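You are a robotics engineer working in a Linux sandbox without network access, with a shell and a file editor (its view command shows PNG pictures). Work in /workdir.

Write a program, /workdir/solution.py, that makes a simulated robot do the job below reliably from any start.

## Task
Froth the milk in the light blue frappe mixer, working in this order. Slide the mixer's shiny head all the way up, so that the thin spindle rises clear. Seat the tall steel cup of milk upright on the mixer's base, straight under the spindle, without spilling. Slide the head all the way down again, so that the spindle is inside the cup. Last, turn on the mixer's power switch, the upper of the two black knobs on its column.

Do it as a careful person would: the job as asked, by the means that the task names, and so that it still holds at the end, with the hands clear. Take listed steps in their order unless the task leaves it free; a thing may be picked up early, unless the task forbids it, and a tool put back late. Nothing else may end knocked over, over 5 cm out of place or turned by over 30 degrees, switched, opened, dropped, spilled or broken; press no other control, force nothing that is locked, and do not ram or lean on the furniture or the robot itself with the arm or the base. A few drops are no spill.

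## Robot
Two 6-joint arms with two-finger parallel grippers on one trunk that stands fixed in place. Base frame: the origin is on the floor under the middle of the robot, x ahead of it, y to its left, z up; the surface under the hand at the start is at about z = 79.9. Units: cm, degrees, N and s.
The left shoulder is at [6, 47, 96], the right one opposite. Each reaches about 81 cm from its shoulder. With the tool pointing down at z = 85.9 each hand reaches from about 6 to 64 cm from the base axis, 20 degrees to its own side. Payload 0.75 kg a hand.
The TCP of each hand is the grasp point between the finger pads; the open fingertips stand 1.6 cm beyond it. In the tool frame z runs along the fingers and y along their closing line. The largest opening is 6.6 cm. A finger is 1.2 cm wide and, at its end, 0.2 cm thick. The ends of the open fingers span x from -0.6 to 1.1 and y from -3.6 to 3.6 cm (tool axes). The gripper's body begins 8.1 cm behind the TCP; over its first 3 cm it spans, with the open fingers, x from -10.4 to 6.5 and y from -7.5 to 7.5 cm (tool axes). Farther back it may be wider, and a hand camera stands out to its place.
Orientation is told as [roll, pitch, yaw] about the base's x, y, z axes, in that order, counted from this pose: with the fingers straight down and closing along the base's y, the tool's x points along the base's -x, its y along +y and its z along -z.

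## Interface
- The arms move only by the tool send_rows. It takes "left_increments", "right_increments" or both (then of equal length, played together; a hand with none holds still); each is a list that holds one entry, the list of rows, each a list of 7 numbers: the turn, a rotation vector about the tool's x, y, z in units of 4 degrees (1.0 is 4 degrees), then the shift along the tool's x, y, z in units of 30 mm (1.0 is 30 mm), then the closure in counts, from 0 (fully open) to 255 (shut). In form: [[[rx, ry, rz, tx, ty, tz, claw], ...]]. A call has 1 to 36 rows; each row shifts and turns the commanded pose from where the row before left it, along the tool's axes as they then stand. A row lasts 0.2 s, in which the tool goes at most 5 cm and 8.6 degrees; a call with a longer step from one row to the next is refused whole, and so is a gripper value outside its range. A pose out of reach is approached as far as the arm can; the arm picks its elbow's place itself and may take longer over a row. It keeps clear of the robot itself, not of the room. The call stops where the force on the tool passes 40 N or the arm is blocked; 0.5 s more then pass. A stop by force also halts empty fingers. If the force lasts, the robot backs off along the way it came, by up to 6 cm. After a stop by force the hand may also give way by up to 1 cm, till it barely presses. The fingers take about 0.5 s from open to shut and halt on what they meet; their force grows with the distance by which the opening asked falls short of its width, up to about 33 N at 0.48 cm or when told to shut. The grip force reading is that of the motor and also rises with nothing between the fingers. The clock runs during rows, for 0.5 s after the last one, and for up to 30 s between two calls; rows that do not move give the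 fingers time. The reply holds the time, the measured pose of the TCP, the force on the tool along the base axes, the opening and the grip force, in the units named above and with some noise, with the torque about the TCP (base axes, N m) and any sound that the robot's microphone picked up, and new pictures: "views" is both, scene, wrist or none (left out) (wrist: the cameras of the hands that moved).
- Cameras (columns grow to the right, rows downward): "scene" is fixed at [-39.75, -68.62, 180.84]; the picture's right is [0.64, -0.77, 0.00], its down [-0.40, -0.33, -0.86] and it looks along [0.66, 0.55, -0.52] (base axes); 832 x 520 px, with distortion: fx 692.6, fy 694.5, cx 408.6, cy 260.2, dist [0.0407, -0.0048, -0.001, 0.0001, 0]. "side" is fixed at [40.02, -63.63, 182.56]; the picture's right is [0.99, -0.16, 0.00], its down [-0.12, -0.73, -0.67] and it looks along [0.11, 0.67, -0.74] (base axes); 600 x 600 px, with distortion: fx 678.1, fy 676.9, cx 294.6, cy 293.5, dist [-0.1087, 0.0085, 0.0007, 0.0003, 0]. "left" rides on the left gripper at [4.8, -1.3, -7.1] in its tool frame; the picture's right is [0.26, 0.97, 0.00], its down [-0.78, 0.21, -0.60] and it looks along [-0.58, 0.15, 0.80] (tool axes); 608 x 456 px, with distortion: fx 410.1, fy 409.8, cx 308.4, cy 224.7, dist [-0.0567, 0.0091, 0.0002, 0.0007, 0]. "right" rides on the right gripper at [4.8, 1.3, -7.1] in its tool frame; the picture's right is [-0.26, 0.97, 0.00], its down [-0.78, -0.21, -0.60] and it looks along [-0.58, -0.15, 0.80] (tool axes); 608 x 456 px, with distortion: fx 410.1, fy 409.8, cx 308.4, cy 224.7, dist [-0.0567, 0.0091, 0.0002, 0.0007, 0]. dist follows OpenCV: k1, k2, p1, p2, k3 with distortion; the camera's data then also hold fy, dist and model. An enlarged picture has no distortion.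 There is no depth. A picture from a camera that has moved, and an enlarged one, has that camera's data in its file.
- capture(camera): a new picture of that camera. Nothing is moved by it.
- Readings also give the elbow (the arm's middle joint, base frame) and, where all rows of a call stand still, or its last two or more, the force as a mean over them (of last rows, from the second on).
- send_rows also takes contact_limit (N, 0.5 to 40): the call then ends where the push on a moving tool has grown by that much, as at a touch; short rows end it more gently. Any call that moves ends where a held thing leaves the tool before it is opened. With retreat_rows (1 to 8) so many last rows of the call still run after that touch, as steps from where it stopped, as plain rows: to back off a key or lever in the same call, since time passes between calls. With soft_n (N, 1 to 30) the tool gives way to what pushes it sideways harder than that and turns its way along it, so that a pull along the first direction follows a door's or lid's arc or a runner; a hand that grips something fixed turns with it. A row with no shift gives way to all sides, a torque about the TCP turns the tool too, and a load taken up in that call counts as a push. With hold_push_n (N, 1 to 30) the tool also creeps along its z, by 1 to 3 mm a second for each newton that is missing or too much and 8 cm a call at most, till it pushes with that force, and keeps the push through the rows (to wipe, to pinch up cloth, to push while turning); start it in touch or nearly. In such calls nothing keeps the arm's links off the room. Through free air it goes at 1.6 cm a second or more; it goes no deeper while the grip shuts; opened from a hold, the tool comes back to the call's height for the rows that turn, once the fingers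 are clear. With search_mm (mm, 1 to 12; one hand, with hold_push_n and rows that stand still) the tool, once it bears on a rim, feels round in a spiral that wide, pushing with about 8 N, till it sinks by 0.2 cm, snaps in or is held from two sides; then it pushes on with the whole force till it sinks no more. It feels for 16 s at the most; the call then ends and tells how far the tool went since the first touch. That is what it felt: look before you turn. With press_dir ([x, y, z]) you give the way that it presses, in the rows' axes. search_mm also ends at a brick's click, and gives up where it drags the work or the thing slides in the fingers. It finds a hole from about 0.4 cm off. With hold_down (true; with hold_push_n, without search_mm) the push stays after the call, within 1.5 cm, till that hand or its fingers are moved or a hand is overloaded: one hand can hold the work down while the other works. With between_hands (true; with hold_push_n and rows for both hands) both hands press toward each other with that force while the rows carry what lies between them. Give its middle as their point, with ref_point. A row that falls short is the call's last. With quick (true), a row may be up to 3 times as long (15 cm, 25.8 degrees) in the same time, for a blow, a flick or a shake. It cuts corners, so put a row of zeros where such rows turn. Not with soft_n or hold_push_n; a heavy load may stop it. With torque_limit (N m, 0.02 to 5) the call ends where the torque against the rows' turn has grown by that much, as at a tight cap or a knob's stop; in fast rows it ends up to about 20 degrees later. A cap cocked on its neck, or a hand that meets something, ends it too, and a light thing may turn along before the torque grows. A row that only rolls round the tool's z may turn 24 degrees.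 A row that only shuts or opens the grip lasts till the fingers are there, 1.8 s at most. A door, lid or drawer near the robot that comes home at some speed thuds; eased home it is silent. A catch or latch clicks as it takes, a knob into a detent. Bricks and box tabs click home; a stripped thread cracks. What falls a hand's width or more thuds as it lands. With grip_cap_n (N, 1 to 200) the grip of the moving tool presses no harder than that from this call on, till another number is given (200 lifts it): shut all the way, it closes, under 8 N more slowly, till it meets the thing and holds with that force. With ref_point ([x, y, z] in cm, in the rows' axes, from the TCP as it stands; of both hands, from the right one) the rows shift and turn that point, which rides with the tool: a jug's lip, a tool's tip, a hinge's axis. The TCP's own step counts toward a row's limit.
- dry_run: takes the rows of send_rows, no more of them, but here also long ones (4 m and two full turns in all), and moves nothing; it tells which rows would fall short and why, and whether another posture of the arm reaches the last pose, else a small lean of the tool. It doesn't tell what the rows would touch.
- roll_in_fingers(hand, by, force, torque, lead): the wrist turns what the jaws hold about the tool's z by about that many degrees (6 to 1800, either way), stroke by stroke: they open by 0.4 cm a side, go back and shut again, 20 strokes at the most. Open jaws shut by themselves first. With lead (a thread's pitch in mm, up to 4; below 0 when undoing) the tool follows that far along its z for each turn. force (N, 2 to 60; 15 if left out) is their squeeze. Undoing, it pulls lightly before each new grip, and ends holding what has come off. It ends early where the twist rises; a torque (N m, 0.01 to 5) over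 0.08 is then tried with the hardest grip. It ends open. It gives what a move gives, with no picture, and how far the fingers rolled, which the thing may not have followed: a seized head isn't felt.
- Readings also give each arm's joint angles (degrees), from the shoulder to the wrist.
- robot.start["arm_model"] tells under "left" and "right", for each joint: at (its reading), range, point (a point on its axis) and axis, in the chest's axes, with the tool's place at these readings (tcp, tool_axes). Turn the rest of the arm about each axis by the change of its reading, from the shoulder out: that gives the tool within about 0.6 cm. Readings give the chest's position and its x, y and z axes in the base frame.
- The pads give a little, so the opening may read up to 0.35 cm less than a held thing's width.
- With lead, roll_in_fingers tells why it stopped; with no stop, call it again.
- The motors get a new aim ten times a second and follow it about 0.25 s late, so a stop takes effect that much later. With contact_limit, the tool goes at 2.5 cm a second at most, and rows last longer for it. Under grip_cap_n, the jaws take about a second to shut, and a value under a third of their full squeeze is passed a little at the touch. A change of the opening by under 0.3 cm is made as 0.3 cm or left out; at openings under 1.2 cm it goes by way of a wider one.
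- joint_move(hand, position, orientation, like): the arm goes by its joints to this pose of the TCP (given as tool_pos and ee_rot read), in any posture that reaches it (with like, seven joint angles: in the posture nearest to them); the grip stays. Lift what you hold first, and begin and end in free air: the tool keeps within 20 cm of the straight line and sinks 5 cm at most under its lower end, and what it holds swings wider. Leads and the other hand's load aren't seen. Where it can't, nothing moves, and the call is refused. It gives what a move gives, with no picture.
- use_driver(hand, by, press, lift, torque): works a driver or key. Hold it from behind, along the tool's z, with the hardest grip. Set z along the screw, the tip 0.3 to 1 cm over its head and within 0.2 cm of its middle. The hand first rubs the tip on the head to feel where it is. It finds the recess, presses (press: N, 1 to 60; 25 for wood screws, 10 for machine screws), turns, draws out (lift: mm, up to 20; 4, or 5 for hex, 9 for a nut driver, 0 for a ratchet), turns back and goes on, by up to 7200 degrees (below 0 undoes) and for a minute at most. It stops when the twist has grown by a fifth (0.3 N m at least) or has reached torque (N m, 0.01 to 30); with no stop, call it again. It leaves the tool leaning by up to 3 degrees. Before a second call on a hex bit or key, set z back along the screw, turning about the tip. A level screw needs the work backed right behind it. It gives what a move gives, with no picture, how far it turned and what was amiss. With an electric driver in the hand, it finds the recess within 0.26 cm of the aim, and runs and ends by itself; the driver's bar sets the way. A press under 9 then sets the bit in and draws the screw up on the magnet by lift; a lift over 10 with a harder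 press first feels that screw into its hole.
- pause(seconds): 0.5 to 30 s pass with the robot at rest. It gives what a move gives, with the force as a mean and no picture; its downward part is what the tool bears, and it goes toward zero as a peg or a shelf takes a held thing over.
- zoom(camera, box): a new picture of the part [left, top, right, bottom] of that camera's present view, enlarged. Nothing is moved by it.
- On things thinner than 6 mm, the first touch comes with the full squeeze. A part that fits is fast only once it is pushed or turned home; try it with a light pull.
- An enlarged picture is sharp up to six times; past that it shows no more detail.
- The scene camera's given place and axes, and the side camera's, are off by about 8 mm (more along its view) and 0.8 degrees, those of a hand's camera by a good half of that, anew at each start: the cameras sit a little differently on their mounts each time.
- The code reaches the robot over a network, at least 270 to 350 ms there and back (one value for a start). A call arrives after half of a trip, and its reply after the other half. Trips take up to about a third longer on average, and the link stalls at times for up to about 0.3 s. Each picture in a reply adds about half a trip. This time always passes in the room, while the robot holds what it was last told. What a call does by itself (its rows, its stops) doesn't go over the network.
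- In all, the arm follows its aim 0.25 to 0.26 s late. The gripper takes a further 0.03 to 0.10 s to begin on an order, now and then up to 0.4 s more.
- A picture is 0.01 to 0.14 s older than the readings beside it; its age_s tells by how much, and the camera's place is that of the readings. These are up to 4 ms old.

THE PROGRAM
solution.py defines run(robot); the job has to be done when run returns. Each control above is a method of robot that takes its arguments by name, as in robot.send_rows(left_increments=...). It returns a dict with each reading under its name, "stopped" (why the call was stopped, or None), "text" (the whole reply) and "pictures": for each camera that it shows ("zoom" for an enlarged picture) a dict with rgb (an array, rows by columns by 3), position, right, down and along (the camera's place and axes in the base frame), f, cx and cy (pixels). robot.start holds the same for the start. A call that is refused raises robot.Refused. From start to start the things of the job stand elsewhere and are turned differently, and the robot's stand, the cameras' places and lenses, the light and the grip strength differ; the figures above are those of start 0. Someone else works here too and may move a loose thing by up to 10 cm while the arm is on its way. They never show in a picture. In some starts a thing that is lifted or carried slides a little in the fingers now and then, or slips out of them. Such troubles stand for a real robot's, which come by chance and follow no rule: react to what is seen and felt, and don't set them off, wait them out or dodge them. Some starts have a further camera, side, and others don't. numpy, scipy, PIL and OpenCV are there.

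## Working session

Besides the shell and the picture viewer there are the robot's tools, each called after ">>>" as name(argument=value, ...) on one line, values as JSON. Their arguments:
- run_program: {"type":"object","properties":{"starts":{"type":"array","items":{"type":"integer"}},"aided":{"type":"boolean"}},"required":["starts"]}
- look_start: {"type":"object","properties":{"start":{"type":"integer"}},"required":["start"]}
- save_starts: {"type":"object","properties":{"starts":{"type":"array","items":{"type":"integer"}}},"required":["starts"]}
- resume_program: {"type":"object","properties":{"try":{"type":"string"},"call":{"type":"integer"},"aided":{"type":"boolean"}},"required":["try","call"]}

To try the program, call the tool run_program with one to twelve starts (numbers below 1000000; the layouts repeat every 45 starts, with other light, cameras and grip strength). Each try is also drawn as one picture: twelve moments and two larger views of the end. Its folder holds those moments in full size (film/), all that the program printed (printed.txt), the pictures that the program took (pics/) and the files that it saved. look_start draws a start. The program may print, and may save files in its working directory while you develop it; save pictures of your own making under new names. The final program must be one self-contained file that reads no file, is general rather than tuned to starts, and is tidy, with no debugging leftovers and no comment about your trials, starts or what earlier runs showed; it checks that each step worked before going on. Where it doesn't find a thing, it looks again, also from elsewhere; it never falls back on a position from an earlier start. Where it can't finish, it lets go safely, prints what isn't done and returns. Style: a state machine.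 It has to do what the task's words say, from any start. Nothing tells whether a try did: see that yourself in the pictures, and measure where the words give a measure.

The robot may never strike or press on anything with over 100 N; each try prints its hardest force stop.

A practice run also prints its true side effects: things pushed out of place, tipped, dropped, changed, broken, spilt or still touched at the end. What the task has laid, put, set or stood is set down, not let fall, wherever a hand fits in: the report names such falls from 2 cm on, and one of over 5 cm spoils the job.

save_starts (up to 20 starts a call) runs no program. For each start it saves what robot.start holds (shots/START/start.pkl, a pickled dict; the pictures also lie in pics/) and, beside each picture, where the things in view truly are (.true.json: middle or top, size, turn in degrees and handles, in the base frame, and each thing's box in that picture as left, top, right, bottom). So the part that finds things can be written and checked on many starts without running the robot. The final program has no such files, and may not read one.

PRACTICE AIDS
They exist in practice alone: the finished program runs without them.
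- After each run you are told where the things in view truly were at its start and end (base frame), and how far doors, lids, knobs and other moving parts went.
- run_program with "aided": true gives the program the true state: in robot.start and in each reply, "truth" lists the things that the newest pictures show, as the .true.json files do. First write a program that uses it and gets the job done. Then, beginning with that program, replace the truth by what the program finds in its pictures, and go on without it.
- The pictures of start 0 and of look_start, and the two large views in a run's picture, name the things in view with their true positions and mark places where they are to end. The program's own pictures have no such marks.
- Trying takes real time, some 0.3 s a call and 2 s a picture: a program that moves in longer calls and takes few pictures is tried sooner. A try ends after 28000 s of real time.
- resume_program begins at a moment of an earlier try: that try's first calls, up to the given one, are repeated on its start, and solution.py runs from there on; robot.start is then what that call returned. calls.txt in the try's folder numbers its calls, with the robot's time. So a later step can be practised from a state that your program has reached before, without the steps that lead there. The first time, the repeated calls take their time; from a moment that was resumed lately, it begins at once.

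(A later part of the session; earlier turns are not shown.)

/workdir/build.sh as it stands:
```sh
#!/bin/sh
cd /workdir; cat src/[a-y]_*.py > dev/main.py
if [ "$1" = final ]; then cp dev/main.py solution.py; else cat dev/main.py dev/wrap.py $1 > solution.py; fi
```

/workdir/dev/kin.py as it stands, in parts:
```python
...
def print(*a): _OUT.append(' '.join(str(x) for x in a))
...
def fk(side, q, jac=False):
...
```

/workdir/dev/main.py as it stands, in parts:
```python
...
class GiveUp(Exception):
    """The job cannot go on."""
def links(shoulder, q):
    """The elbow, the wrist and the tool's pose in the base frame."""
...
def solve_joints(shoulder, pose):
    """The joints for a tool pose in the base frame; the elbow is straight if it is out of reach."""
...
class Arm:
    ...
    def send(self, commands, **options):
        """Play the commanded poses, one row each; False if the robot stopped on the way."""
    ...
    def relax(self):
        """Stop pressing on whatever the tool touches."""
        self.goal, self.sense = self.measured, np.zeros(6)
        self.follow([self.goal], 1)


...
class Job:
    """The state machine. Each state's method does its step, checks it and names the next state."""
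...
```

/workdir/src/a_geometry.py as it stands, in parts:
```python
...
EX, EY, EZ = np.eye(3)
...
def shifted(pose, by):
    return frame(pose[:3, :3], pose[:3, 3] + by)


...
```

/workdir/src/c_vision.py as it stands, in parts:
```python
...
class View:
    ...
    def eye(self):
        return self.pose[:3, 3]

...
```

```bash
cd /workdir; head -42 runs/013_start6/out.txt | sed 's/ C\[.*h-*[0-9]* H/ H/' | cut -c1-230
```

```text
C[-12.6 16.8 -2.9] t0 h82 H0.0 K0.0
5.3 r travel<look_at [-31.8 -18.6 29.7] e [-0.1 -0.1 0.4] F [7 7 6] w 6.6 q [52 -21 108 -11 59 18] H0.0 K0.0
look 1 r 1 dq [0.2 -0.1 -0.1 -0.8 -2. -0.9] off [-0.03 -0.02 -0.11]
8.8 r travel<look_at [-27.8 -2.7 26.8] e [-0. -0. 0.2] F [-5 -13 -4] w 6.6 q [64 5 91 -29 48 85] H0.0 K0.0
look 2 r 2 dq [0.1 -0. -0.1 -0.9 -2.4 -0.9] off [-0.02 0.09 -0.16]
13.0 r travel<look_at [-22.7 -20.1 24.4] e [0.1 0.1 0.2] F [8 12 3] w 6.6 q [44 -10 109 -24 46 -5] H0.0 K0.0
look 3 r 3 dq [0. 0. -0.1 -0.9 -2.5 -1.1] off [0.07 -0.1 -0.01]
16.1 r travel<look_at [-18.7 -12.5 20.2] e [0.2 0.1 0.4] F [-8 -5 1] w 6.6 q [43 4 103 -9 31 15] H0.0 K0.0
look 4 r 4 dq [0. 0. -0. -0.9 -2.7 -1.1] off [-0.05 -0.12 0.06]
== FIND_MIXER -> RAISE_HEAD
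21.2 r travel<slide_head [-15.6 -0.8 26.3] e [-0.1 0.2 0.4] F [-9 -16 -2] w 6.6 q [61 23 82 -82 48 9] H0.0 K0.0
22.8 r grip<slide_head [-15.6 -0.8 26.3] e [-0. 0.3 0.4] F [-6 -12 -1] w 4.39 q [61 23 82 -82 48 9] H0.0 K0.0
24.8 r line<slide_head [-11.8 -0.2 25.1] e [-0. 0.1 0.2] F [-11 -14 -1] w 4.39 q [58 28 75 -81 45 7] H0.0 K0.0
26.9 r line<slide_head [-9. 0.3 24.1] e [0. -0.1 -0. ] F [-13 -16 -1] w 4.39 q [55 33 68 -78 43 4] H0.0 K0.0
28.5 r grip<slide_head [-8.9 0.3 24.2] e [0.1 0.1 0.2] F [-12 -17 -1] w 1.15 q [55 33 68 -78 42 3] H0.0 K0.0
31.1 r line<pull_bar [-8.9 0.3 24.3] e [-0. -0. -2.9] F [7 6 -12] w 1.15 q [56 34 70 -88 44 11] H0.0 K0.0
33.5 r line<pull_bar [-8.8 0.4 26.3] e [0.1 0.1 -3.9] F [-6 -9 -19] w 1.15 q [56 34 71 -98 45 17] H2.1 K0.0
35.5 r line<pull_bar [-8.7 0.4 28.1] e [0. 0. 0.] F [0 1 1] w 1.13 q [56 34 71 -105 47 21] H3.9 K0.0 stopped in row 6 (right hand): the force on the tool passed its limit at 40 N (the readings are from after the stop); the command
37.5 r line<pull_bar [-8.6 0.4 28. ] e [0.3 0.1 -3. ] F [-4 2 -18] w 1.13 q [56 33 70 -101 46 19] H3.9 K0.0
40.1 r line<pull_bar [-8.4 0.5 29.7] e [0. 0. 0.] F [-4 -3 -1] w 1.08 q [56 34 70 -110 48 24] H5.6 K0.0 stopped in row 8 (right hand): the force on the tool passed its limit at 40 N (the readings are from after the stop); the comm
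42.1 r line<pull_bar [-8.4 0.5 29.7] e [0.5 0.2 -2.9] F [3 8 -20] w 1.08 q [56 34 69 -108 47 22] H5.6 K0.0
44.3 r line<pull_bar [-8.3 0.6 30.9] e [0. 0. 0.] F [1 2 0] w 1.06 q [55 34 69 -115 49 26] H6.7 K0.0 stopped in row 8 (right hand): the force on the tool passed its limit at 40 N (the readings are from after the stop); the command
46.3 r line<pull_bar [-8.3 0.6 30.8] e [0.6 0.3 -3. ] F [5 5 -21] w 1.06 q [55 34 69 -113 48 25] H6.7 K0.0
48.2 r line<pull_bar [-8.2 0.6 31.6] e [0. 0. 0.] F [3 1 1] w 1.06 q [55 35 69 -117 49 27] H7.4 K0.0 stopped in row 6 (right hand): the force on the tool passed its limit at 40 N (the readings are from after the stop); the command
50.2 r line<pull_bar [-8.2 0.6 31.6] e [0.7 0.3 -2.9] F [7 6 -18] w 1.03 q [55 34 68 -114 49 25] H7.4 K0.0
52.4 r line<pull_bar [-8.2 0.7 32.4] e [0. 0. 0.] F [1 1 0] w 1.03 q [55 35 68 -120 50 28] H8.2 K0.0 stopped in row 7 (right hand): the force on the tool passed its limit at 40 N (the readings are from after the stop); the command
54.4 r line<pull_bar [-8.1 0.6 32.3] e [0.8 0.3 -2.9] F [6 7 -21] w 1.03 q [55 35 67 -117 49 26] H8.2 K0.0
56.4 r line<pull_bar [-8.1 0.7 33.1] e [0. 0. 0.] F [1 0 0] w 1.01 q [55 35 67 -121 50 28] H8.9 K0.0 stopped in row 7 (right hand): the force on the tool passed its limit at 40 N (the readings are from after the stop); the command
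58.4 r line<pull_bar [-8.1 0.6 33.1] e [0.8 0.3 -2.9] F [19 22 -16] w 1.01 q [55 35 67 -120 50 28] H8.8 K0.0
60.1 r relax<slide_head [-8.1 0.7 33.1] e [-0. 0. 0.] F [-1 -1 -6] w 1.01 q [55 35 67 -119 50 27] H8.8 K0.0
61.7 r grip<slide_head [-8.1 0.8 33. ] e [-0. 0.2 -0.1] F [8 12 -3] w 4.42 q [55 35 67 -119 49 27] H8.8 K0.0
64.3 r line<slide_head [-16. -1. 32.2] e [-0.3 -0.1 0.9] F [11 15 -2] w 4.42 q [62 24 88 -122 60 35] H8.8 K0.0
69.5 r travel<look_at [-24.3 -14.4 29.8] e [-0.1 -0.2 0.8] F [-9 -8 -7] w 4.42 q [46 -9 99 -6 48 12] H8.8 K0.0
72.4 r grip<look_at [-24.3 -14.3 29.8] e [-0.1 -0.2 0.8] F [-1 -1 0] w 6.6 q [46 -9 99 -6 48 12] H8.8 K0.0
look 5 r 5 dq [0. 0. -0.1 -0.9 -2.6 -1.1] off [-0.01 -0.04 0.13]
lift 0.68 8.85
== RAISE_HEAD -> RAISE_HEAD
77.4 r travel<slide_head [-16. -1.2 32.8] e [-0.2 -0.1 0.9] F [-6 -15 0] w 6.6 q [62 22 86 -114 56 30] H8.8 K0.0
79.0 r grip<slide_head [-16. -1.2 32.8] e [-0.3 -0.1 0.9] F [-6 -14 -1] w 4.39 q [62 22 86 -114 56 30] H8.8 K0.0
81.0 r line<slide_head [-12.1 -0.4 33.4] e [-0.2 -0.2 1. ] F [-12 -16 -3] w 4.39 q [58 27 77 -113 51 27] H8.8 K0.0
82.5 r settle<slide_head [-11.9 -0.3 32.7] e [0. -0. 0.3] F [-4 -9 3] w 4.39 q [58 28 77 -113 52 27] H8.8 K0.0
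84.5 r line<slide_head [-9. 0.4 32.5] e [0. 0. -0.3] F [-13 -17 -1] w 4.39 q [56 32 69 -111 48 24] H8.8 K0.0
```

```bash
cd /workdir; cat > an11.py <<'E'
import sys,pickle; sys.path.insert(0,'dev')
from kin import fk
import numpy as np
np.set_printoptions(suppress=True,linewidth=200,precision=1,floatmode='fixed',sign=' ')
L=[e for e in pickle.load(open(sys.argv[1]+'/log.pkl','rb')) if e['tag']!='view']
TA=[];E=[]
for i,e in enumerate(L):
    s=e['side']; w=np.r_[e['r'][s+'_contact_force'],e['r'][s+'_ft_torque']]; tau=-fk('right',e['q'],True).T@w
    if not e['r']['stopped']: TA.append(tau);E.append(e['cmd']-e['q'])
    if 'pull' in e['tag'] and i<int(sys.argv[2]) and not e['r']['stopped']: print(e['q'],'d',e['cmd']-e['q'],'tau',tau,'w',w,[t['now'] for t in e['r']['truth'] if t['name']=='mixer head'])
TA=np.array(TA);E=np.array(E)
for j in range(6):
    c=np.polyfit(E[:,j],TA[:,j],1); print(j,'K %.2f b %.2f res %.2f'%(*c,(TA[:,j]-np.polyval(c,E[:,j])).std()))
print([e['r']['stopped'] for e in L if e['r']['stopped']][0])
E
python3 an11.py runs/013_start6 40; sed -n 43,56p runs/013_start6/out.txt | cut -c1-130
```

```text
[ 55.8  33.6  70.2 -87.9  43.6  10.8] d [ 0.3 -3.6 -1.2 -2.6  0.4  0.5] tau [ 0.6 -9.1 -4.5 -1.7  1.1 -0.2] w [  7.1   6.0 -12.4   0.1   0.4  -0.2] [11.96]
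[ 56.0  33.6  70.7 -98.1  45.5  17.4] d [ 0.2 -3.9 -1.6 -3.7  0.5  0.5] tau [  1.2 -11.1  -9.5  -3.5   0.1  -0.2] w [ -6.3  -9.4 -19.1   0.1   0.6   0.4] [9.87]
[  56.0   33.5   69.7 -101.4   46.2   18.7] d [-0.1 -3.9 -1.3 -2.8 -0.3  0.6] tau [ -2.4 -11.8  -8.0  -2.6   1.4  -0.0] w [ -3.7   2.0 -18.2   0.0   0.1  -0.3] [8.08]
[  55.7   33.9   69.1 -108.0   47.4   22.2] d [ 0.3 -4.2 -1.0 -1.9 -0.0  0.1] tau [ -2.4 -14.0  -8.0  -2.5   2.6  -0.1] w [  2.7   8.0 -19.6   0.1   0.1  -0.3] [6.41]
[  55.5   34.1   68.7 -112.5   48.1   24.6] d [ 0.4 -4.2 -1.1 -1.3 -0.0 -0.4] tau [ -0.7 -15.3  -9.1  -2.6   3.0   0.0] w [  5.0   5.4 -21.4  -0.1   0.0   0.4] [5.26]
[  55.4   34.3   67.9 -113.7   48.6   24.8] d [ 0.4 -4.3 -0.7 -2.3  0.0  0.4] tau [  0.2 -13.4  -7.6  -2.2   2.4   0.0] w [  6.6   5.7 -18.3  -0.0  -0.2   0.0] [4.59]
[  55.1   34.7   67.4 -116.9   49.2   26.0] d [ 0.5 -4.4 -0.7 -1.6  0.1  0.3] tau [ -0.3 -15.1  -8.5  -2.4   2.7  -0.0] w [  6.5   6.9 -20.7   0.1  -0.3  -0.1] [3.83]
[  54.9   34.9   67.1 -120.0   49.9   27.8] d [ 0.6 -4.5 -0.8 -1.3  0.5 -0.5] tau [ -1.5 -15.9  -6.2  -1.8   4.6  -0.2] w [ 18.9  21.9 -15.9   0.3   0.0  -0.4] [3.15]
[  55.4   34.2   67.7 -117.7   49.9   26.9] d [-0.4 -3.5 -1.9 -3.4  0.7  0.5] tau [  1.1 -12.4 -11.2  -4.0   0.4  -0.2] w [-12.1 -14.9 -24.4   0.0   0.5   0.5] [3.22]
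[  55.4   34.2   67.8 -118.0   50.0   27.1] d [-0.3 -4.0 -1.1 -3.6  0.9  0.8] tau [ -2.6 -14.9  -9.0  -2.6   3.5  -0.1] w [  2.3   6.8 -20.3  -0.1   0.5   0.3] [3.14]
0 K -0.54 b 0.24 res 1.73
1 K 3.17 b -0.52 res 1.55
2 K 5.29 b 0.19 res 2.25
3 K 0.66 b -0.39 res 0.67
4 K 2.26 b 0.25 res 2.23
5 K -0.00 b -0.02 res 0.09
stopped in row 6 (right hand): the force on the tool passed its limit at 40 N (the readings are from after the stop); the commanded pose is now the measured one
86.1 r grip<slide_head [-8.8 0.4 33. ] e [0.1 0. 0.4] F [-3 -4 3] w 1.15 q [56 32 68 -112 48 23] C[-12.6 16.8 -2.9] t0 h82 H8.8 K0
88.4 r line<pull_bar [-8.5 0.6 33. ] e [0. 0. 0.] F [-2 -2 -1] w 1.08 q [55 34 68 -118 50 27] C[-12.6 16.8 -2.9] t0 h82 H8.8 K0.0 
90.4 r line<pull_bar [-8.5 0.6 33. ] e [0.4 0.2 -3. ] F [-12 -15 -24] w 1.08 q [55 34 68 -118 50 27] C[-12.6 16.8 -2.9] t0 h82 H8.
91.6 r line<pull_bar [-8.5 0.6 33. ] e [0. 0. 0.] F [-1 -2 0] w 1.08 q [55 34 68 -118 50 27] C[-12.6 16.8 -2.9] t0 h82 H8.8 K0.0 s
93.8 r line<pull_bar [-8.5 0.6 33. ] e [0.5 0.4 -3. ] F [2 7 -20] w 1.08 q [55 34 68 -118 50 27] C[-12.6 16.8 -2.9] t0 h82 H8.9 K0
95.5 r line<pull_bar [-8.3 0.6 33.2] e [0. 0. 0.] F [-1 -2 -1] w 1.06 q [55 35 68 -122 51 30] C[-12.6 16.8 -2.9] t0 h82 H9.0 K0.0 
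97.0 r line<pull_bar [-8.4 0.6 33.2] e [0. 0. 0.] F [2 -2 0] w 1.06 q [55 34 68 -120 50 28] C[-12.6 16.8 -2.9] t0 h82 H9.0 K0.0 st
98.6 r line<pull_bar [-8.4 0.6 33.2] e [0. 0. 0.] F [3 4 1] w 1.06 q [55 34 68 -119 49 27] C[-12.6 16.8 -2.9] t0 h82 H9.0 K0.0 sto
100.3 r line<pull_bar [-8.4 0.5 33.2] e [0. 0. 0.] F [5 4 0] w 1.06 q [55 34 68 -118 49 27] C[-12.6 16.8 -2.9] t0 h82 H9.0 K0.0 st
101.8 r line<pull_bar [-8.4 0.5 33.2] e [0. 0. 0.] F [4 1 1] w 1.06 q [55 34 68 -118 49 27] C[-12.6 16.8 -2.9] t0 h82 H9.0 K0.0 st
103.4 r line<pull_bar [-8.4 0.5 33.2] e [0. 0. 0.] F [4 4 0] w 1.06 q [55 34 68 -118 49 27] C[-12.6 16.8 -2.9] t0 h82 H9.0 K0.0 st
105.0 r line<pull_bar [-8.4 0.5 33.2] e [0. 0. 0.] F [4 2 0] w 1.06 q [55 33 68 -118 49 27] C[-12.6 16.8 -2.9] t0 h82 H9.0 K0.0 st
106.8 r line<pull_bar [-8.4 0.5 33.2] e [0. 0. 0.] F [5 5 1] w 1.06 q [55 33 68 -117 48 26] C[-12.6 16.8 -2.9] t0 h82 H9.0 K0.0 st
108.4 r line<pull_bar [-8.4 0.5 33.2] e [0. 0. 0.] F [6 5 0] w 1.06 q [55 33 68 -118 48 27] C[-12.6 16.8 -2.9] t0 h82 H9.0 K0.0 st
```

```bash
cd /workdir; grep -l soft_n dev/*.py; cat > dev/x1.py <<'E'
def _pull(self, grasp, end):
    arm = self.arm
    q0 = solve_joints(arm.shoulder, arm.command)
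    for j, d in enumerate((0.5, 0.8, 0.5, 1.5, 1.0, 2.0)):
        for k in (1, -1, 0):
            arm.send([links(arm.shoulder, q0 + k * d * np.eye(6)[j] + [0, -0.7, 0.7, 0, 0, 0])[2]] * 2)
    for i in range(3): arm.send([arm.command])
    arm.relax()
    for i in range(6):
        if not arm.send([shifted(arm.command, EZ * 0.5 * k) for k in range(1, 13)], soft_n=5): break
    raise GiveUp('x')
Job.pull_bar = _pull
Job.withdraw = lambda s, a: None
E
./build.sh dev/x1.py
```

```text
(no output)
```

>>> run_program(starts=[6], aided=true)

```text
start 6: the program ran to its end; ended at 57 s after 40 calls; force stops 1, the hardest at 40 N; side effects: frappe head is still touched; picture: runs/014_start6/film.png
truly, at the start (base frame, cm): mixer head middle [62.2, 0.1, 106.5], slid to 12.0 (shut 0.0, open 12.0); tall mixer cup middle [48.0, 18.0, 85.4], turned -95.0 degrees; mixer cup stand top [61.2, 0.1, 82.6], turned -87.0 degrees; power switch of the frappe mixer middle [70.5, -9.0, 105.1], turned to 0.0 degrees (shut 0.0, open 90.0); juicer cover middle [47.3, 55.2, 117.1], turned to 0.0 degrees (shut 0.0, open 95.0); sparkling water key middle [52.6, -43.4, 114.1], slid to -0.0 (shut 0.0, open 0.4); power switch of the orange juicer middle [47.2, 41.5, 131.6], turned to 90.0 degrees (shut 0.0, open 90.0); juicer start key middle [47.4, 52.5, 131.6], slid to -0.0 (shut 0.0, open 0.4); still water key middle [52.2, -33.4, 114.1], slid to -0.0 (shut 0.0, open 0.4); right squeezing drum middle [57.6, 48.9, 118.6], turned to -0.0 degrees (shut 0.0, open 360.0); left squeezing drum middle [57.0, 62.9, 118.6], turned to -0.0 degrees (shut 0.0, open 360.0); power switch of the cream whipper middle [55.3, -73.8, 99.6], turned to 90.0 degrees (shut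 0.0, open 90.0); peel drawer middle [53.2, 65.8, 88.1], slid to 0.0 (shut 0.0, open 11.0)
truly, at the end (base frame, cm): mixer head middle [62.2, 0.1, 106.5], slid to 12.0 (shut 0.0, open 12.0); tall mixer cup middle [48.0, 18.0, 85.4], turned -95.0 degrees; mixer cup stand top [61.2, 0.1, 82.6], turned -87.0 degrees; power switch of the frappe mixer middle [70.5, -9.0, 105.1], turned to 0.0 degrees (shut 0.0, open 90.0); mixer spindle middle [61.2, 0.1, 90.5], turned to 0.0 degrees (shut 0.0, open 360.0); juicer cover middle [47.3, 55.2, 117.1], turned to 0.0 degrees (shut 0.0, open 95.0); mixer speed knob middle [70.5, -8.6, 98.1], turned to 0.0 degrees (shut 0.0, open 90.0); power switch of the orange juicer middle [47.2, 41.5, 131.6], turned to 90.0 degrees (shut 0.0, open 90.0); juicer start key middle [47.4, 52.5, 131.6], slid to -0.0 (shut 0.0, open 0.4); right squeezing drum middle [57.6, 48.9, 118.6], turned to -0.0 degrees (shut 0.0, open 360.0); left squeezing drum middle [57.0, 62.9, 118.6], turned to -0.0 degrees (shut 0.0, open 360.0); still water key middle [52.2, -33.4, 114.1], slid to -0.0 (shut 0.0, open 0.4); peel drawer middle [53.2, 65.8, 88.1], slid to 0.0 (shut 0.0, open 11.0); sparkling water key middle [52.6, -43.4, 114.1], slid to -0.0 (shut 0.0, open 0.4)
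truly, parts that move: mixer head slides from 0 (shut) to 120 (open) mm: 120 at the start, 120 to 120 on the way, 120 at the end; power switch of the frappe mixer turns from 0 (shut) to 90 (open) degrees: 0 at the start, 0 to 0 on the way, 0 at the end; juicer cover turns from 0 (shut) to 95 (open) degrees: 0 at the start, 0 to 0 on the way, 0 at the end; sparkling water key slides from 0 (shut) to 4 (open) mm: -0 at the start, -0 to -0 on the way, -0 at the end; power switch of the orange juicer turns from 0 (shut) to 90 (open) degrees: 90 at the start, 90 to 90 on the way, 90 at the end; juicer start key slides from 0 (shut) to 4 (open) mm: -0 at the start, -0 to -0 on the way, -0 at the end; still water key slides from 0 (shut) to 4 (open) mm: -0 at the start, -0 to -0 on the way, -0 at the end; right squeezing drum turns from 0 (shut) to 360 (open) degrees: -0 at the start, -0 to -0 on the way, -0 at the end
Could not raise the head: x. Not done: raise the head, find the cup, seat the cup, lower the head, turn on the power.
[1, 1, 0, 0, 0, 0, 0] stops 1
```

```bash
cd /workdir; sed -i "s/if not e\['r'\]\['stopped'\]: TA/if not e['r']['stopped'] and i<30: TA/" an11.py; python3 an11.py runs/014_start6 60 | cut -c40-; python3 - <<'E'
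import pickle
L=[e for e in pickle.load(open('runs/014_start6/log.pkl','rb')) if e['tag']!='view']
for e in L[27:30]: print(e['r']['right_tool_pos'],e['r']['right_ee_rot'],e['r']['right_contact_force'],e['r']['right_joint angles'])
print(L[-1]['r']['text'][:900])
E
```

```text
 [ 0.3 -0.8  0.2  0.8 -0.1 -0.2] tau [ 3.1  1.3 -0.1  0.0 -0.9 -0.1] w [ 0.5 -6.7  1.0  0.2  0.1  0.3] [12.0]
 [-0.6 -0.8  0.1  1.0  0.0 -0.5] tau [-2.6  2.0  4.1  0.9  1.9 -0.1] w [ 7.1 13.2  5.5  0.0  0.1 -0.4] [12.0]
 [-0.1 -0.8  0.1  1.0  0.0 -0.3] tau [ 0.2  0.9  0.2  0.1 -0.1 -0.0] w [-1.1 -2.2  0.7  0.1 -0.1  0.3] [12.0]
 [-0.2 -0.0  0.0  1.4 -0.0 -0.7] tau [-1.6  3.9  3.9  1.0  0.8 -0.0] w [ 2.8  6.7  7.4 -0.1  0.1 -0.4] [12.0]
 [-0.1 -1.6  0.2  0.6 -0.0  0.1] tau [ 0.6 -1.8 -0.2  0.0  0.1 -0.0] w [ 4.1  3.7 -2.0 -0.1 -0.2 -0.5] [12.0]
 [-0.1 -0.8  0.2  0.6 -0.0  0.2] tau [ 2.7  0.6 -1.6 -0.4 -1.5 -0.0] w [ -4.4 -10.6  -0.9   0.1   0.1   0.4] [12.0]
 [-0.1 -0.7  0.6  0.6  0.1  0.2] tau [-0.7  2.0  3.0  0.9  0.8  0.0] w [ 5.5  7.6  4.6 -0.1 -0.1 -0.4] [12.0]
 [-0.1 -0.8 -0.2  0.3 -0.0  0.3] tau [ 2.5 -0.4 -3.6 -0.7 -2.2  0.2] w [ -9.4 -15.4  -3.7   0.0  -0.1   0.5] [12.0]
 [-0.1 -0.8  0.3  0.3 -0.0  0.3] tau [ 0.6  1.3  0.7  0.3 -0.6  0.0] w [-0.4 -0.9  2.0 -0.1 -0.1 -0.4] [12.0]
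 [-0.1 -0.8  0.4  1.2 -0.0  0.6] tau [ 0.8  1.0  0.7  0.5 -0.3  0.2] w [ 1.0 -0.2  1.6 -0.2 -0.2 -0.2] [12.0]
 [-0.2 -0.9  0.5 -1.2 -0.2  0.5] tau [ 0.6  0.6 -0.5 -0.4 -0.3 -0.2] w [-2.4 -4.3  0.0  0.3  0.2  0.3] [12.0]
 [-0.2 -0.9  0.5  0.3 -0.2  0.6] tau [ 0.8  1.0 -0.4  0.0 -0.9  0.0] w [-3.5 -4.9  0.4 -0.0 -0.2 -0.1] [12.0]
 [-0.2 -0.9  0.4  0.5  0.7  0.3] tau [-0.3  1.1  1.4  0.3  0.7 -0.1] w [ 2.5  2.2  2.2  0.1  0.1  0.4] [12.0]
 [-0.1 -0.9  0.6 -0.1 -1.0  0.8] tau [-1.6  2.6  1.2  0.5 -0.2  0.2] w [-4.5 -0.3  3.7 -0.2 -0.1 -0.3] [12.0]
 [-0.1 -0.9  0.6 -0.1  0.0  0.8] tau [-2.5  2.6  2.1  0.5  1.2  0.0] w [-1.2  3.0  4.1  0.1  0.0  0.5] [12.0]
 [-0.1 -0.9  0.5  0.1 -0.1  1.9] tau [-2.4  2.2  2.7  1.0  1.1  0.4] w [ 2.3  7.9  5.2 -0.5 -0.0 -0.3] [12.0]
 [-0.1 -0.9  0.5  0.2 -0.1 -0.4] tau [-0.5  1.7  0.6 -0.0 -0.1 -0.2] w [-2.9 -2.1  1.8  0.3  0.0  0.2] [12.0]
 [-0.1 -0.9  0.5  0.2 -0.1  1.2] tau [ 0.2  1.6  0.8  0.5  0.1  0.2] w [-0.2 -1.6  2.3 -0.1 -0.1  0.4] [12.0]
 [-0.1 -0.9  0.5  0.2 -0.1  1.2] tau [-0.7  1.4  0.6  0.4  0.3  0.2] w [-1.5 -0.9  1.9 -0.1 -0.1  0.4] [12.0]
 [-0.1 -0.9  0.5  0.2 -0.1  1.2] tau [-0.6  1.1  0.4  0.3  0.2  0.2] w [-1.5 -1.1  1.5 -0.0 -0.0  0.4] [12.0]
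 [-0.1 -0.9  0.5  0.2 -0.1  1.2] tau [-0.6  1.7  1.0  0.5  0.3  0.2] w [-0.7 -0.4  2.6 -0.1 -0.1  0.4] [12.0]
 [ 0.0 -1.2 -0.2 -0.2  0.1  0.3] tau [ 1.8 -1.3 -3.6 -0.9 -1.8 -0.0] w [ -8.5 -12.7  -4.7   0.1  -0.1   0.4] [12.0]






e on the tool passed its limit at 40 N (the readings are from after the stop); the commanded pose is now the measured one
[53.83, -1.13, 106.41] [-73.8, -3.5, 101.2] [-1.5, -0.9, 1.9] [55.2, 33.4, 0.0, 67.7, -78.1, 42.0, 2.3]
[53.83, -1.13, 106.41] [-73.8, -3.5, 101.2] [-1.5, -1.1, 1.5] [55.2, 33.4, 0.0, 67.7, -78.1, 42.0, 2.3]
[53.83, -1.13, 106.41] [-73.8, -3.5, 101.2] [-0.7, -0.4, 2.6] [55.2, 33.4, 0.0, 67.7, -78.1, 42.0, 2.3]
t: 56.6
left_tool_pos: [30.02, 47.1, 115.72]
left_ee_rot: [0.1, 0.5, 0.1]
left_contact_force: [-1.1, -1.9, -2.4]
left_ft_torque: [0.11, -0.34, 0.01]
left_grip_width: 6.6
left_grip_force: 0.0
left_joint angles: [-0.2, -19.3, 0.0, 91.0, -0.1, 108.9, -0.2]
left_elbow: [1.69, 47.0, 126.29]
right_tool_pos: [53.79, -1.1, 106.34]
right_ee_rot: [-70.6, -3.2, 100.4]
right_contact_force: [1.0, 3.8, 1.4]
right_ft_torque: [-0.09, 0.21, -0.22]
right_grip_width: 1.13
right_grip_force: 23.6
right_joint angles: [55.2, 34.0, 0.0, 64.9, -71.2, 43.6, -4.3]
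right_elbow: [18.39, -29.2, 117.6]
right joints allow a turn about the tool's z of: [180.0, -170.0]
chest position: [-0.01, 0.0, 96.01]
chest axes: [[1.0, 0.0, 0.0], [0.0, 1.0, 0.0], [0.0, 0.0, 1.0]]
stops so far: 1, the hardest at 40 N
stopped in row 7 (right hand): the force on the tool passed its limit at 40 N (the readings are from after the stop); t
```

```bash
cd /workdir && ls && wc -l src/* && cat build.sh && cat src/d_arm.py
```

```text
an1.py
an10.py
an11.py
an2.py
an3.py
an4.py
an5.py
an6.py
an7.py
an8.py
an9.py
build.sh
dev
ed.py
mont.py
pics
rel.py
runs
shots
solution.py
src
start0
summ.py
t1.py
t2.py
t3.py
tri.py
v
   89 src/a_geometry.py
   98 src/b_shapes.py
  321 src/c_vision.py
  301 src/d_arm.py
  102 src/e_plans.py
  348 src/f_job.py
 1259 total
#!/bin/sh
cd /workdir; cat src/[a-y]_*.py > dev/main.py
if [ "$1" = final ]; then cp dev/main.py solution.py; else cat dev/main.py dev/wrap.py $1 > solution.py; fi
# ---------------------------------------------------------------------------- the arm

SHOULDERS = {"left": np.array([6.0, 47.0, 96.0]), "right": np.array([6.0, -47.0, 96.0])}
UPPER_ARM, FOREARM, HAND, ELBOW_BEND = 30.59, 30.0, 20.0, 11.25
JOINT_LOW = np.array([-110, -90, 26, -168, 10, -168])
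JOINT_HIGH = np.array([110, 69, 160, 168, 122, 168])
JOINT_ERRORS = np.array([1.0, 0.3, 0.4, 2.6, 1.8, 2.8])
MIXER_ERRORS = np.array([3.0, 3.0, 2.0, 0.35, 0.3, 1.5])
MOUNT_ERRORS = np.array([0.06, 0.06, 0.12, 0.25, 0.25, 0.25])
FINGER_BALLS = np.array([[0.4, 0.1, 1.1, 0.5], [0.3, 0.6, -0.8, 1.1], [0, 1.5, -3.5, 2.0], [0, 2.0, -6.5, 2.4]])
BODY_BALLS = np.array([[0, -5.2, -9.8, 2.4], [0, 5.2, -9.8, 2.4], [0, 0, -12, 4], [0, 0, -16, 4],
                       [4.6, 0, -8, 2.3], [-7.4, 0, -10.5, 3.3], [-4.5, 0, -13, 3]])


class GiveUp(Exception):
    """The job cannot go on."""


def links(shoulder, q):
    """The elbow, the wrist and the tool's pose in the base frame."""
    outward = heading(q[0])
    upper, fore = math.radians(q[1] + ELBOW_BEND), math.radians(q[1] + q[2])
    elbow = shoulder + UPPER_ARM * (math.sin(upper) * outward + math.cos(upper) * EZ)
    wrist = elbow + FOREARM * (math.sin(fore) * outward + math.cos(fore) * EZ)
    arm, hand = Rotation.from_euler("ZYZ", [[q[0], q[1] + q[2], 0], q[3:]], degrees=True).as_matrix()
    return elbow, wrist, frame(arm @ hand, wrist + HAND * arm @ hand[:, 2])


def solve_joints(shoulder, pose):
    """The joints for a tool pose in the base frame; the elbow is straight if it is out of reach."""
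    reach = pose[:3, 3] - HAND * pose[:3, 2] - shoulder
    length = norm(reach)
    slope = math.degrees(math.acos(reach[2] / length))
    upper, fore = (math.degrees(math.acos(min(1, (a * a + length * length - b * b) / (2 * a * length))))
                   for a, b in ((UPPER_ARM, FOREARM), (FOREARM, UPPER_ARM)))
    hand = Rotation.from_euler("ZY", [bearing(reach), slope + fore], degrees=True).as_matrix().T @ pose[:3, :3]
    return np.array([bearing(reach), slope - upper - ELBOW_BEND, upper + fore + ELBOW_BEND, bearing(hand[:, 2]),
                     bearing([hand[2, 2], norm(hand[:2, 2])]), bearing([-hand[2, 0], hand[2, 1]])])


def straight(*poses):
    """Closely spaced poses along straight lines through the given ones."""
    path = [poses[0]]
    for a, b in zip(poses, poses[1:]):
        step = untwist(inv(a) @ b)
        count = math.ceil(max(norm(step[:3]) / 1.5, norm(step[3:]) / 5, 1))
        path += [a @ twist(step * k / count) for k in range(1, count + 1)]
    return path


def spread_about(point, shift, swing):
    """Twists for errors of a pose: shifts, and turns about a point."""
    spread = np.diag([shift] * 3 + [swing] * 3)
    spread[:3, 3:] = np.cross(point, np.eye(3)).T * math.radians(swing)
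    return spread


def solid(low, high, radius=0.0):
    """An obstacle: a box, widened sideways by a radius."""
    return np.r_[low, high, radius]


class Arm:
    """One arm, which learns from its camera where it truly is against the mixer."""

    def __init__(self, robot, side):
        self.robot, self.side, self.shoulder = robot, side, SHOULDERS[side]
        self.reply = robot.start
        self.command = self.read_pose()
        self.home = self.goal = self.measured
        self.claw = 0
        self.sense = np.zeros(6)
        self.learnt_leads = np.zeros((2, 6))
        self.mount = self.finger_mount = self.mixer = self.first_mixer = None
        self.errors = np.zeros(18)
        self.sightings = []

    # What the arm knows

    def read(self, name):
        return np.array(self.reply[f"{self.side}_{name}"], float)

    def read_pose(self):
        axes = Rotation.from_euler("xyz", self.read("ee_rot"), degrees=True).as_matrix() @ TOOL_DOWN
        return frame(axes, self.read("tool_pos"))

    @property
    def measured(self):
        return solve_joints(self.shoulder, self.read_pose())

    @property
    def pose(self):
        return self.pose_at(self.measured)

    @property
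    def opening(self):
        return float(self.read("grip_width"))

    @property
    def root(self):
        return at(inv(self.mixer), self.shoulder)

    def pose_at(self, q):
        return inv(self.mixer) @ links(self.shoulder, q + self.errors[:6])[2]

    def joints_for(self, pose):
        return solve_joints(self.shoulder, self.mixer @ pose) - self.errors[:6]

    def facing(self, point):
        return bearing(point - self.root)

    def expect_mixer(self, mixer):
        self.first_mixer, self.sightings = mixer, []
        self.set_errors(np.zeros(18))

    def set_errors(self, errors):
        self.errors = errors
        self.mixer = self.first_mixer @ twist(errors[6:12])
        self.mount = twist(errors[12:]) @ self.finger_mount

    def picture(self):
        self.reply = {**self.reply, **self.robot.capture(camera=self.side)}
        return self.reply["pictures"][self.side]

    def find_mount(self):
        """Learn how the camera sits, turning the hand for another background if need be."""
        for roll in (0, 40, -40):
            if roll:
                self.follow([self.home + [0, 0, 0, 0, 0, roll]], 3)
            self.finger_mount, share = fit_mount(self.picture(), self.side)
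            if share > 0.7:
                return
        raise GiveUp(f"the {self.side} camera does not show its fingers")

    def look(self, screens):
        """A view placed in the mixer's frame. What it shows of the mixer refines the arm's errors."""
        view = View(self.picture())
        view.mask_fingers(self.finger_mount, self.opening)
        view.pose = self.pose @ self.mount
        shift, swing, reach = ((3.0, 4.0, 100), (1.0, 2.0, 40), (0.6, 1.0, 20), (0.3, 0.6, 0))[
            min(len(self.sightings), 3)]
        count, share, weights = fit_outline(view, view.paint(), lambda eye: mixer_outline(eye, screens),
                                            spread_about(view.eye, shift, swing), reach)
        if count >= (50 if reach else 20) and share > 0.55:
            play = spread_about(view.eye, 0.06, 0.18)
            values, axes = np.linalg.eigh(weights @ inv(np.eye(6) + play @ play.T @ weights))
            self.sightings.append((self.measured, inv(view.pose), (axes * np.sqrt(abs(values))).T))
            self.calibrate()
        else:
            view.pose = self.pose @ self.mount
        return view

    def calibrate(self):
        likely = np.r_[JOINT_ERRORS, MIXER_ERRORS, MOUNT_ERRORS]

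        def misfit(errors):
            self.set_errors(errors)
            return np.concatenate([errors / likely] + [
                softened(weight @ untwist(self.pose_at(q) @ self.mount @ seen), 2.5)
                for q, seen, weight in self.sightings])

        self.set_errors(least_squares(misfit, self.errors).x)

    # Planning

    def clearance(self, q, obstacles, opening, fingertips=True):
        elbow, wrist, pose = links(self.shoulder, q + self.errors[:6])
        finger = FINGER_BALLS[0 if fingertips else 2:]
        hand = np.vstack([*both_fingers(finger[:, :3], opening), BODY_BALLS[:, :3]])
        centres = at(inv(self.mixer), np.vstack([at(pose, hand), np.linspace(wrist, elbow, 7)]))[:, None]
        radii = np.r_[finger[:, 3], finger[:, 3], BODY_BALLS[:, 3], [4.2] * 7]
        gaps = np.maximum(np.maximum(obstacles[:, :3] - centres, centres - obstacles[:, 3:6]), 0)
        sideways = np.maximum(norm(gaps[..., :2], axis=-1) - obstacles[:, 6], 0)
        return (np.hypot(sideways, gaps[..., 2]).min(1) - radii).min()

    def strain(self, path, obstacles, opening, room, fingertips=True):
        """A cost for joint values that come near their limits or within room of an obstacle."""
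        path = np.array(path)
        spare = np.minimum(path - JOINT_LOW, JOINT_HIGH - path).min(0)
        if spare.min() < 0 or abs(np.diff(path, axis=0)).max(initial=0) > 100:
            return np.inf
        gap = min(self.clearance(q, obstacles, opening, fingertips) for q in path)
        if gap < 0:
            return np.inf
        return (np.maximum(1 - spare / 16, 0) ** 2).sum() * 3 + max(1 - gap / room, 0) ** 2 * 8

    def choose(self, options, obstacles, opening, room, fingertips=True):
        """Of (cost, poses) options, the poses that cost least with their strain, or None."""
        best, least = None, np.inf
        for cost, poses in sorted(options, key=lambda option: option[0]):
            if cost >= least:
                break
            cost += self.strain([self.joints_for(pose) for pose in poses], obstacles, opening, room, fingertips)
            if cost < least:
                best, least = poses, cost
        return best

    # Moving

    def leads(self, q):
        """How far each joint's command must run ahead of it, against friction, in either sense."""
        lean = math.sin(math.radians(q[1] + ELBOW_BEND))
        return self.learnt_leads + [[-0.2, -1.5 - 1.2 * lean, -0.85, -0.2, -0.35, -0.2],
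                                    [0.2, 0.2 - 0.4 * lean, 0.1, 0.2, 0.2, 0.2]]

    def send(self, commands, **options):
        """Play the commanded poses, one row each; False if the robot stopped on the way."""
        rows = []
        for command in commands:
            step = untwist(inv(self.command) @ command)
            count = math.ceil(max(norm(step[:3]) / 4.7, norm(step[3:]) / 8.2, 1))
            for k in range(count):
                row = untwist(inv(twist(step * k / count)) @ twist(step * (k + 1) / count))
                rows.append([*(row[3:] / 4).tolist(), *(row[:3] / 3).tolist(), self.claw])
            self.command = command
        for k in range(0, len(rows), 36):
            self.reply = self.robot.send_rows(**{f"{self.side}_increments": [rows[k:k + 36]]}, **options)
            if self.reply["stopped"]:
                self.command, self.goal, self.sense = self.read_pose(), self.measured, np.zeros(6)
                return False
        return True

    def follow(self, path, speed, **options):
        """Ease through joint values at about this speed (cm a row)."""
        path = np.array([self.goal, *path])
        poses = [links(self.shoulder, q)[2] for q in path]
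        steps = np.array([untwist(inv(a) @ b) for a, b in zip(poses, poses[1:])])
        lengths = np.max([norm(steps[:, :3], axis=1), norm(steps[:, 3:], axis=1) / 2,
                          abs(np.diff(path, axis=0)).max(1) / 3], axis=0)
        marks = np.r_[0, np.cumsum(lengths + 1e-6)]
        count = math.ceil(marks[-1] / speed) + 3
        pace = np.minimum(np.minimum(np.arange(count), np.arange(count)[::-1]) + 0.5, 3)
        commands = []
        for mark in np.cumsum(pace) / pace.sum() * marks[-1]:
            q = np.array([np.interp(mark, marks, joint) for joint in path.T])
            self.sense = np.clip(self.sense + (q - self.goal) / 0.08, -1, 1)
            self.goal = q
            back, forth = self.leads(q)
            commands.append(links(self.shoulder, q + back + (forth - back) * (1 + self.sense) / 2)[2])
        return self.send(commands, **options)

    def line(self, *poses, speed=1.5, **options):
        path = straight(self.pose_at(self.goal), *poses)[1:]
        return self.follow([self.joints_for(pose) for pose in path], speed, **options)

    def settle(self, tolerance=0.25):
        """In free air, work off what friction has left between the tool and its goal."""
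        goal = self.goal
        for _ in range(4):
            lag = np.clip(goal - self.measured, -1.2, 1.2)
            self.learnt_leads += 0.9 * lag * [self.sense < -0.9, self.sense > 0.9]
            self.learnt_leads = np.clip(self.learnt_leads, -1.5, 1.5)
            self.goal = self.measured
            if norm((self.pose_at(goal) - self.pose)[:3, 3]) < tolerance:
                return True
            self.follow([goal], 1.5)
        return False

    def travel(self, goal, obstacles):
        """Go to joint values through free air, by way of a folded posture if need be."""
        start = self.goal

        def folded(q):
            return np.r_[q[0], -35, 110, q[3:]]

        def raised(q):
            return q - [0, 15, 0, 0, 0, 0]

        def drawn_in(q):
            return np.clip(q + [0, -22, 24, 0, 0, 0], JOINT_LOW, JOINT_HIGH)

        ends = [self.clearance(q, obstacles, self.opening) for q in (start, goal)]
        best, most = None, -np.inf
        ways = (np.array, drawn_in, raised, folded)
        for i, j in sorted(itertools.product(range(len(ways)), repeat=2), key=sum):
            corners = [start, ways[i](start), ways[j](goal), goal]
            path = np.vstack([np.linspace(a, b, 2 + int(abs((b - a) / [2, 2, 3, 6, 6, 8]).max()))
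                              for a, b in zip(corners, corners[1:])])
            growth = 0.25 * np.arange(-1, len(path) - 1)
            wanted = np.minimum(np.minimum(ends[0] + growth, ends[1] + growth[::-1]), 4)
            spare = min(self.clearance(q, obstacles, self.opening) - gap for q, gap in zip(path, wanted))
            if spare > most:
                best, most = path, spare
            if most > -0.3:
                break
        if most < -2.5:
            raise GiveUp(f"the {self.side} arm has no free way")
        return self.follow(best, 3.5)

    def grip(self, opening, **options):
        """Set the fingers' opening; gives the opening that they reach."""
        self.claw = round(255 * (1 - opening / FULL_OPENING))
        self.send([self.command] * 3, **options)
        return self.opening

    def relax(self):
        """Stop pressing on whatever the tool touches."""
        self.goal, self.sense = self.measured, np.zeros(6)
        self.follow([self.goal], 1)
```

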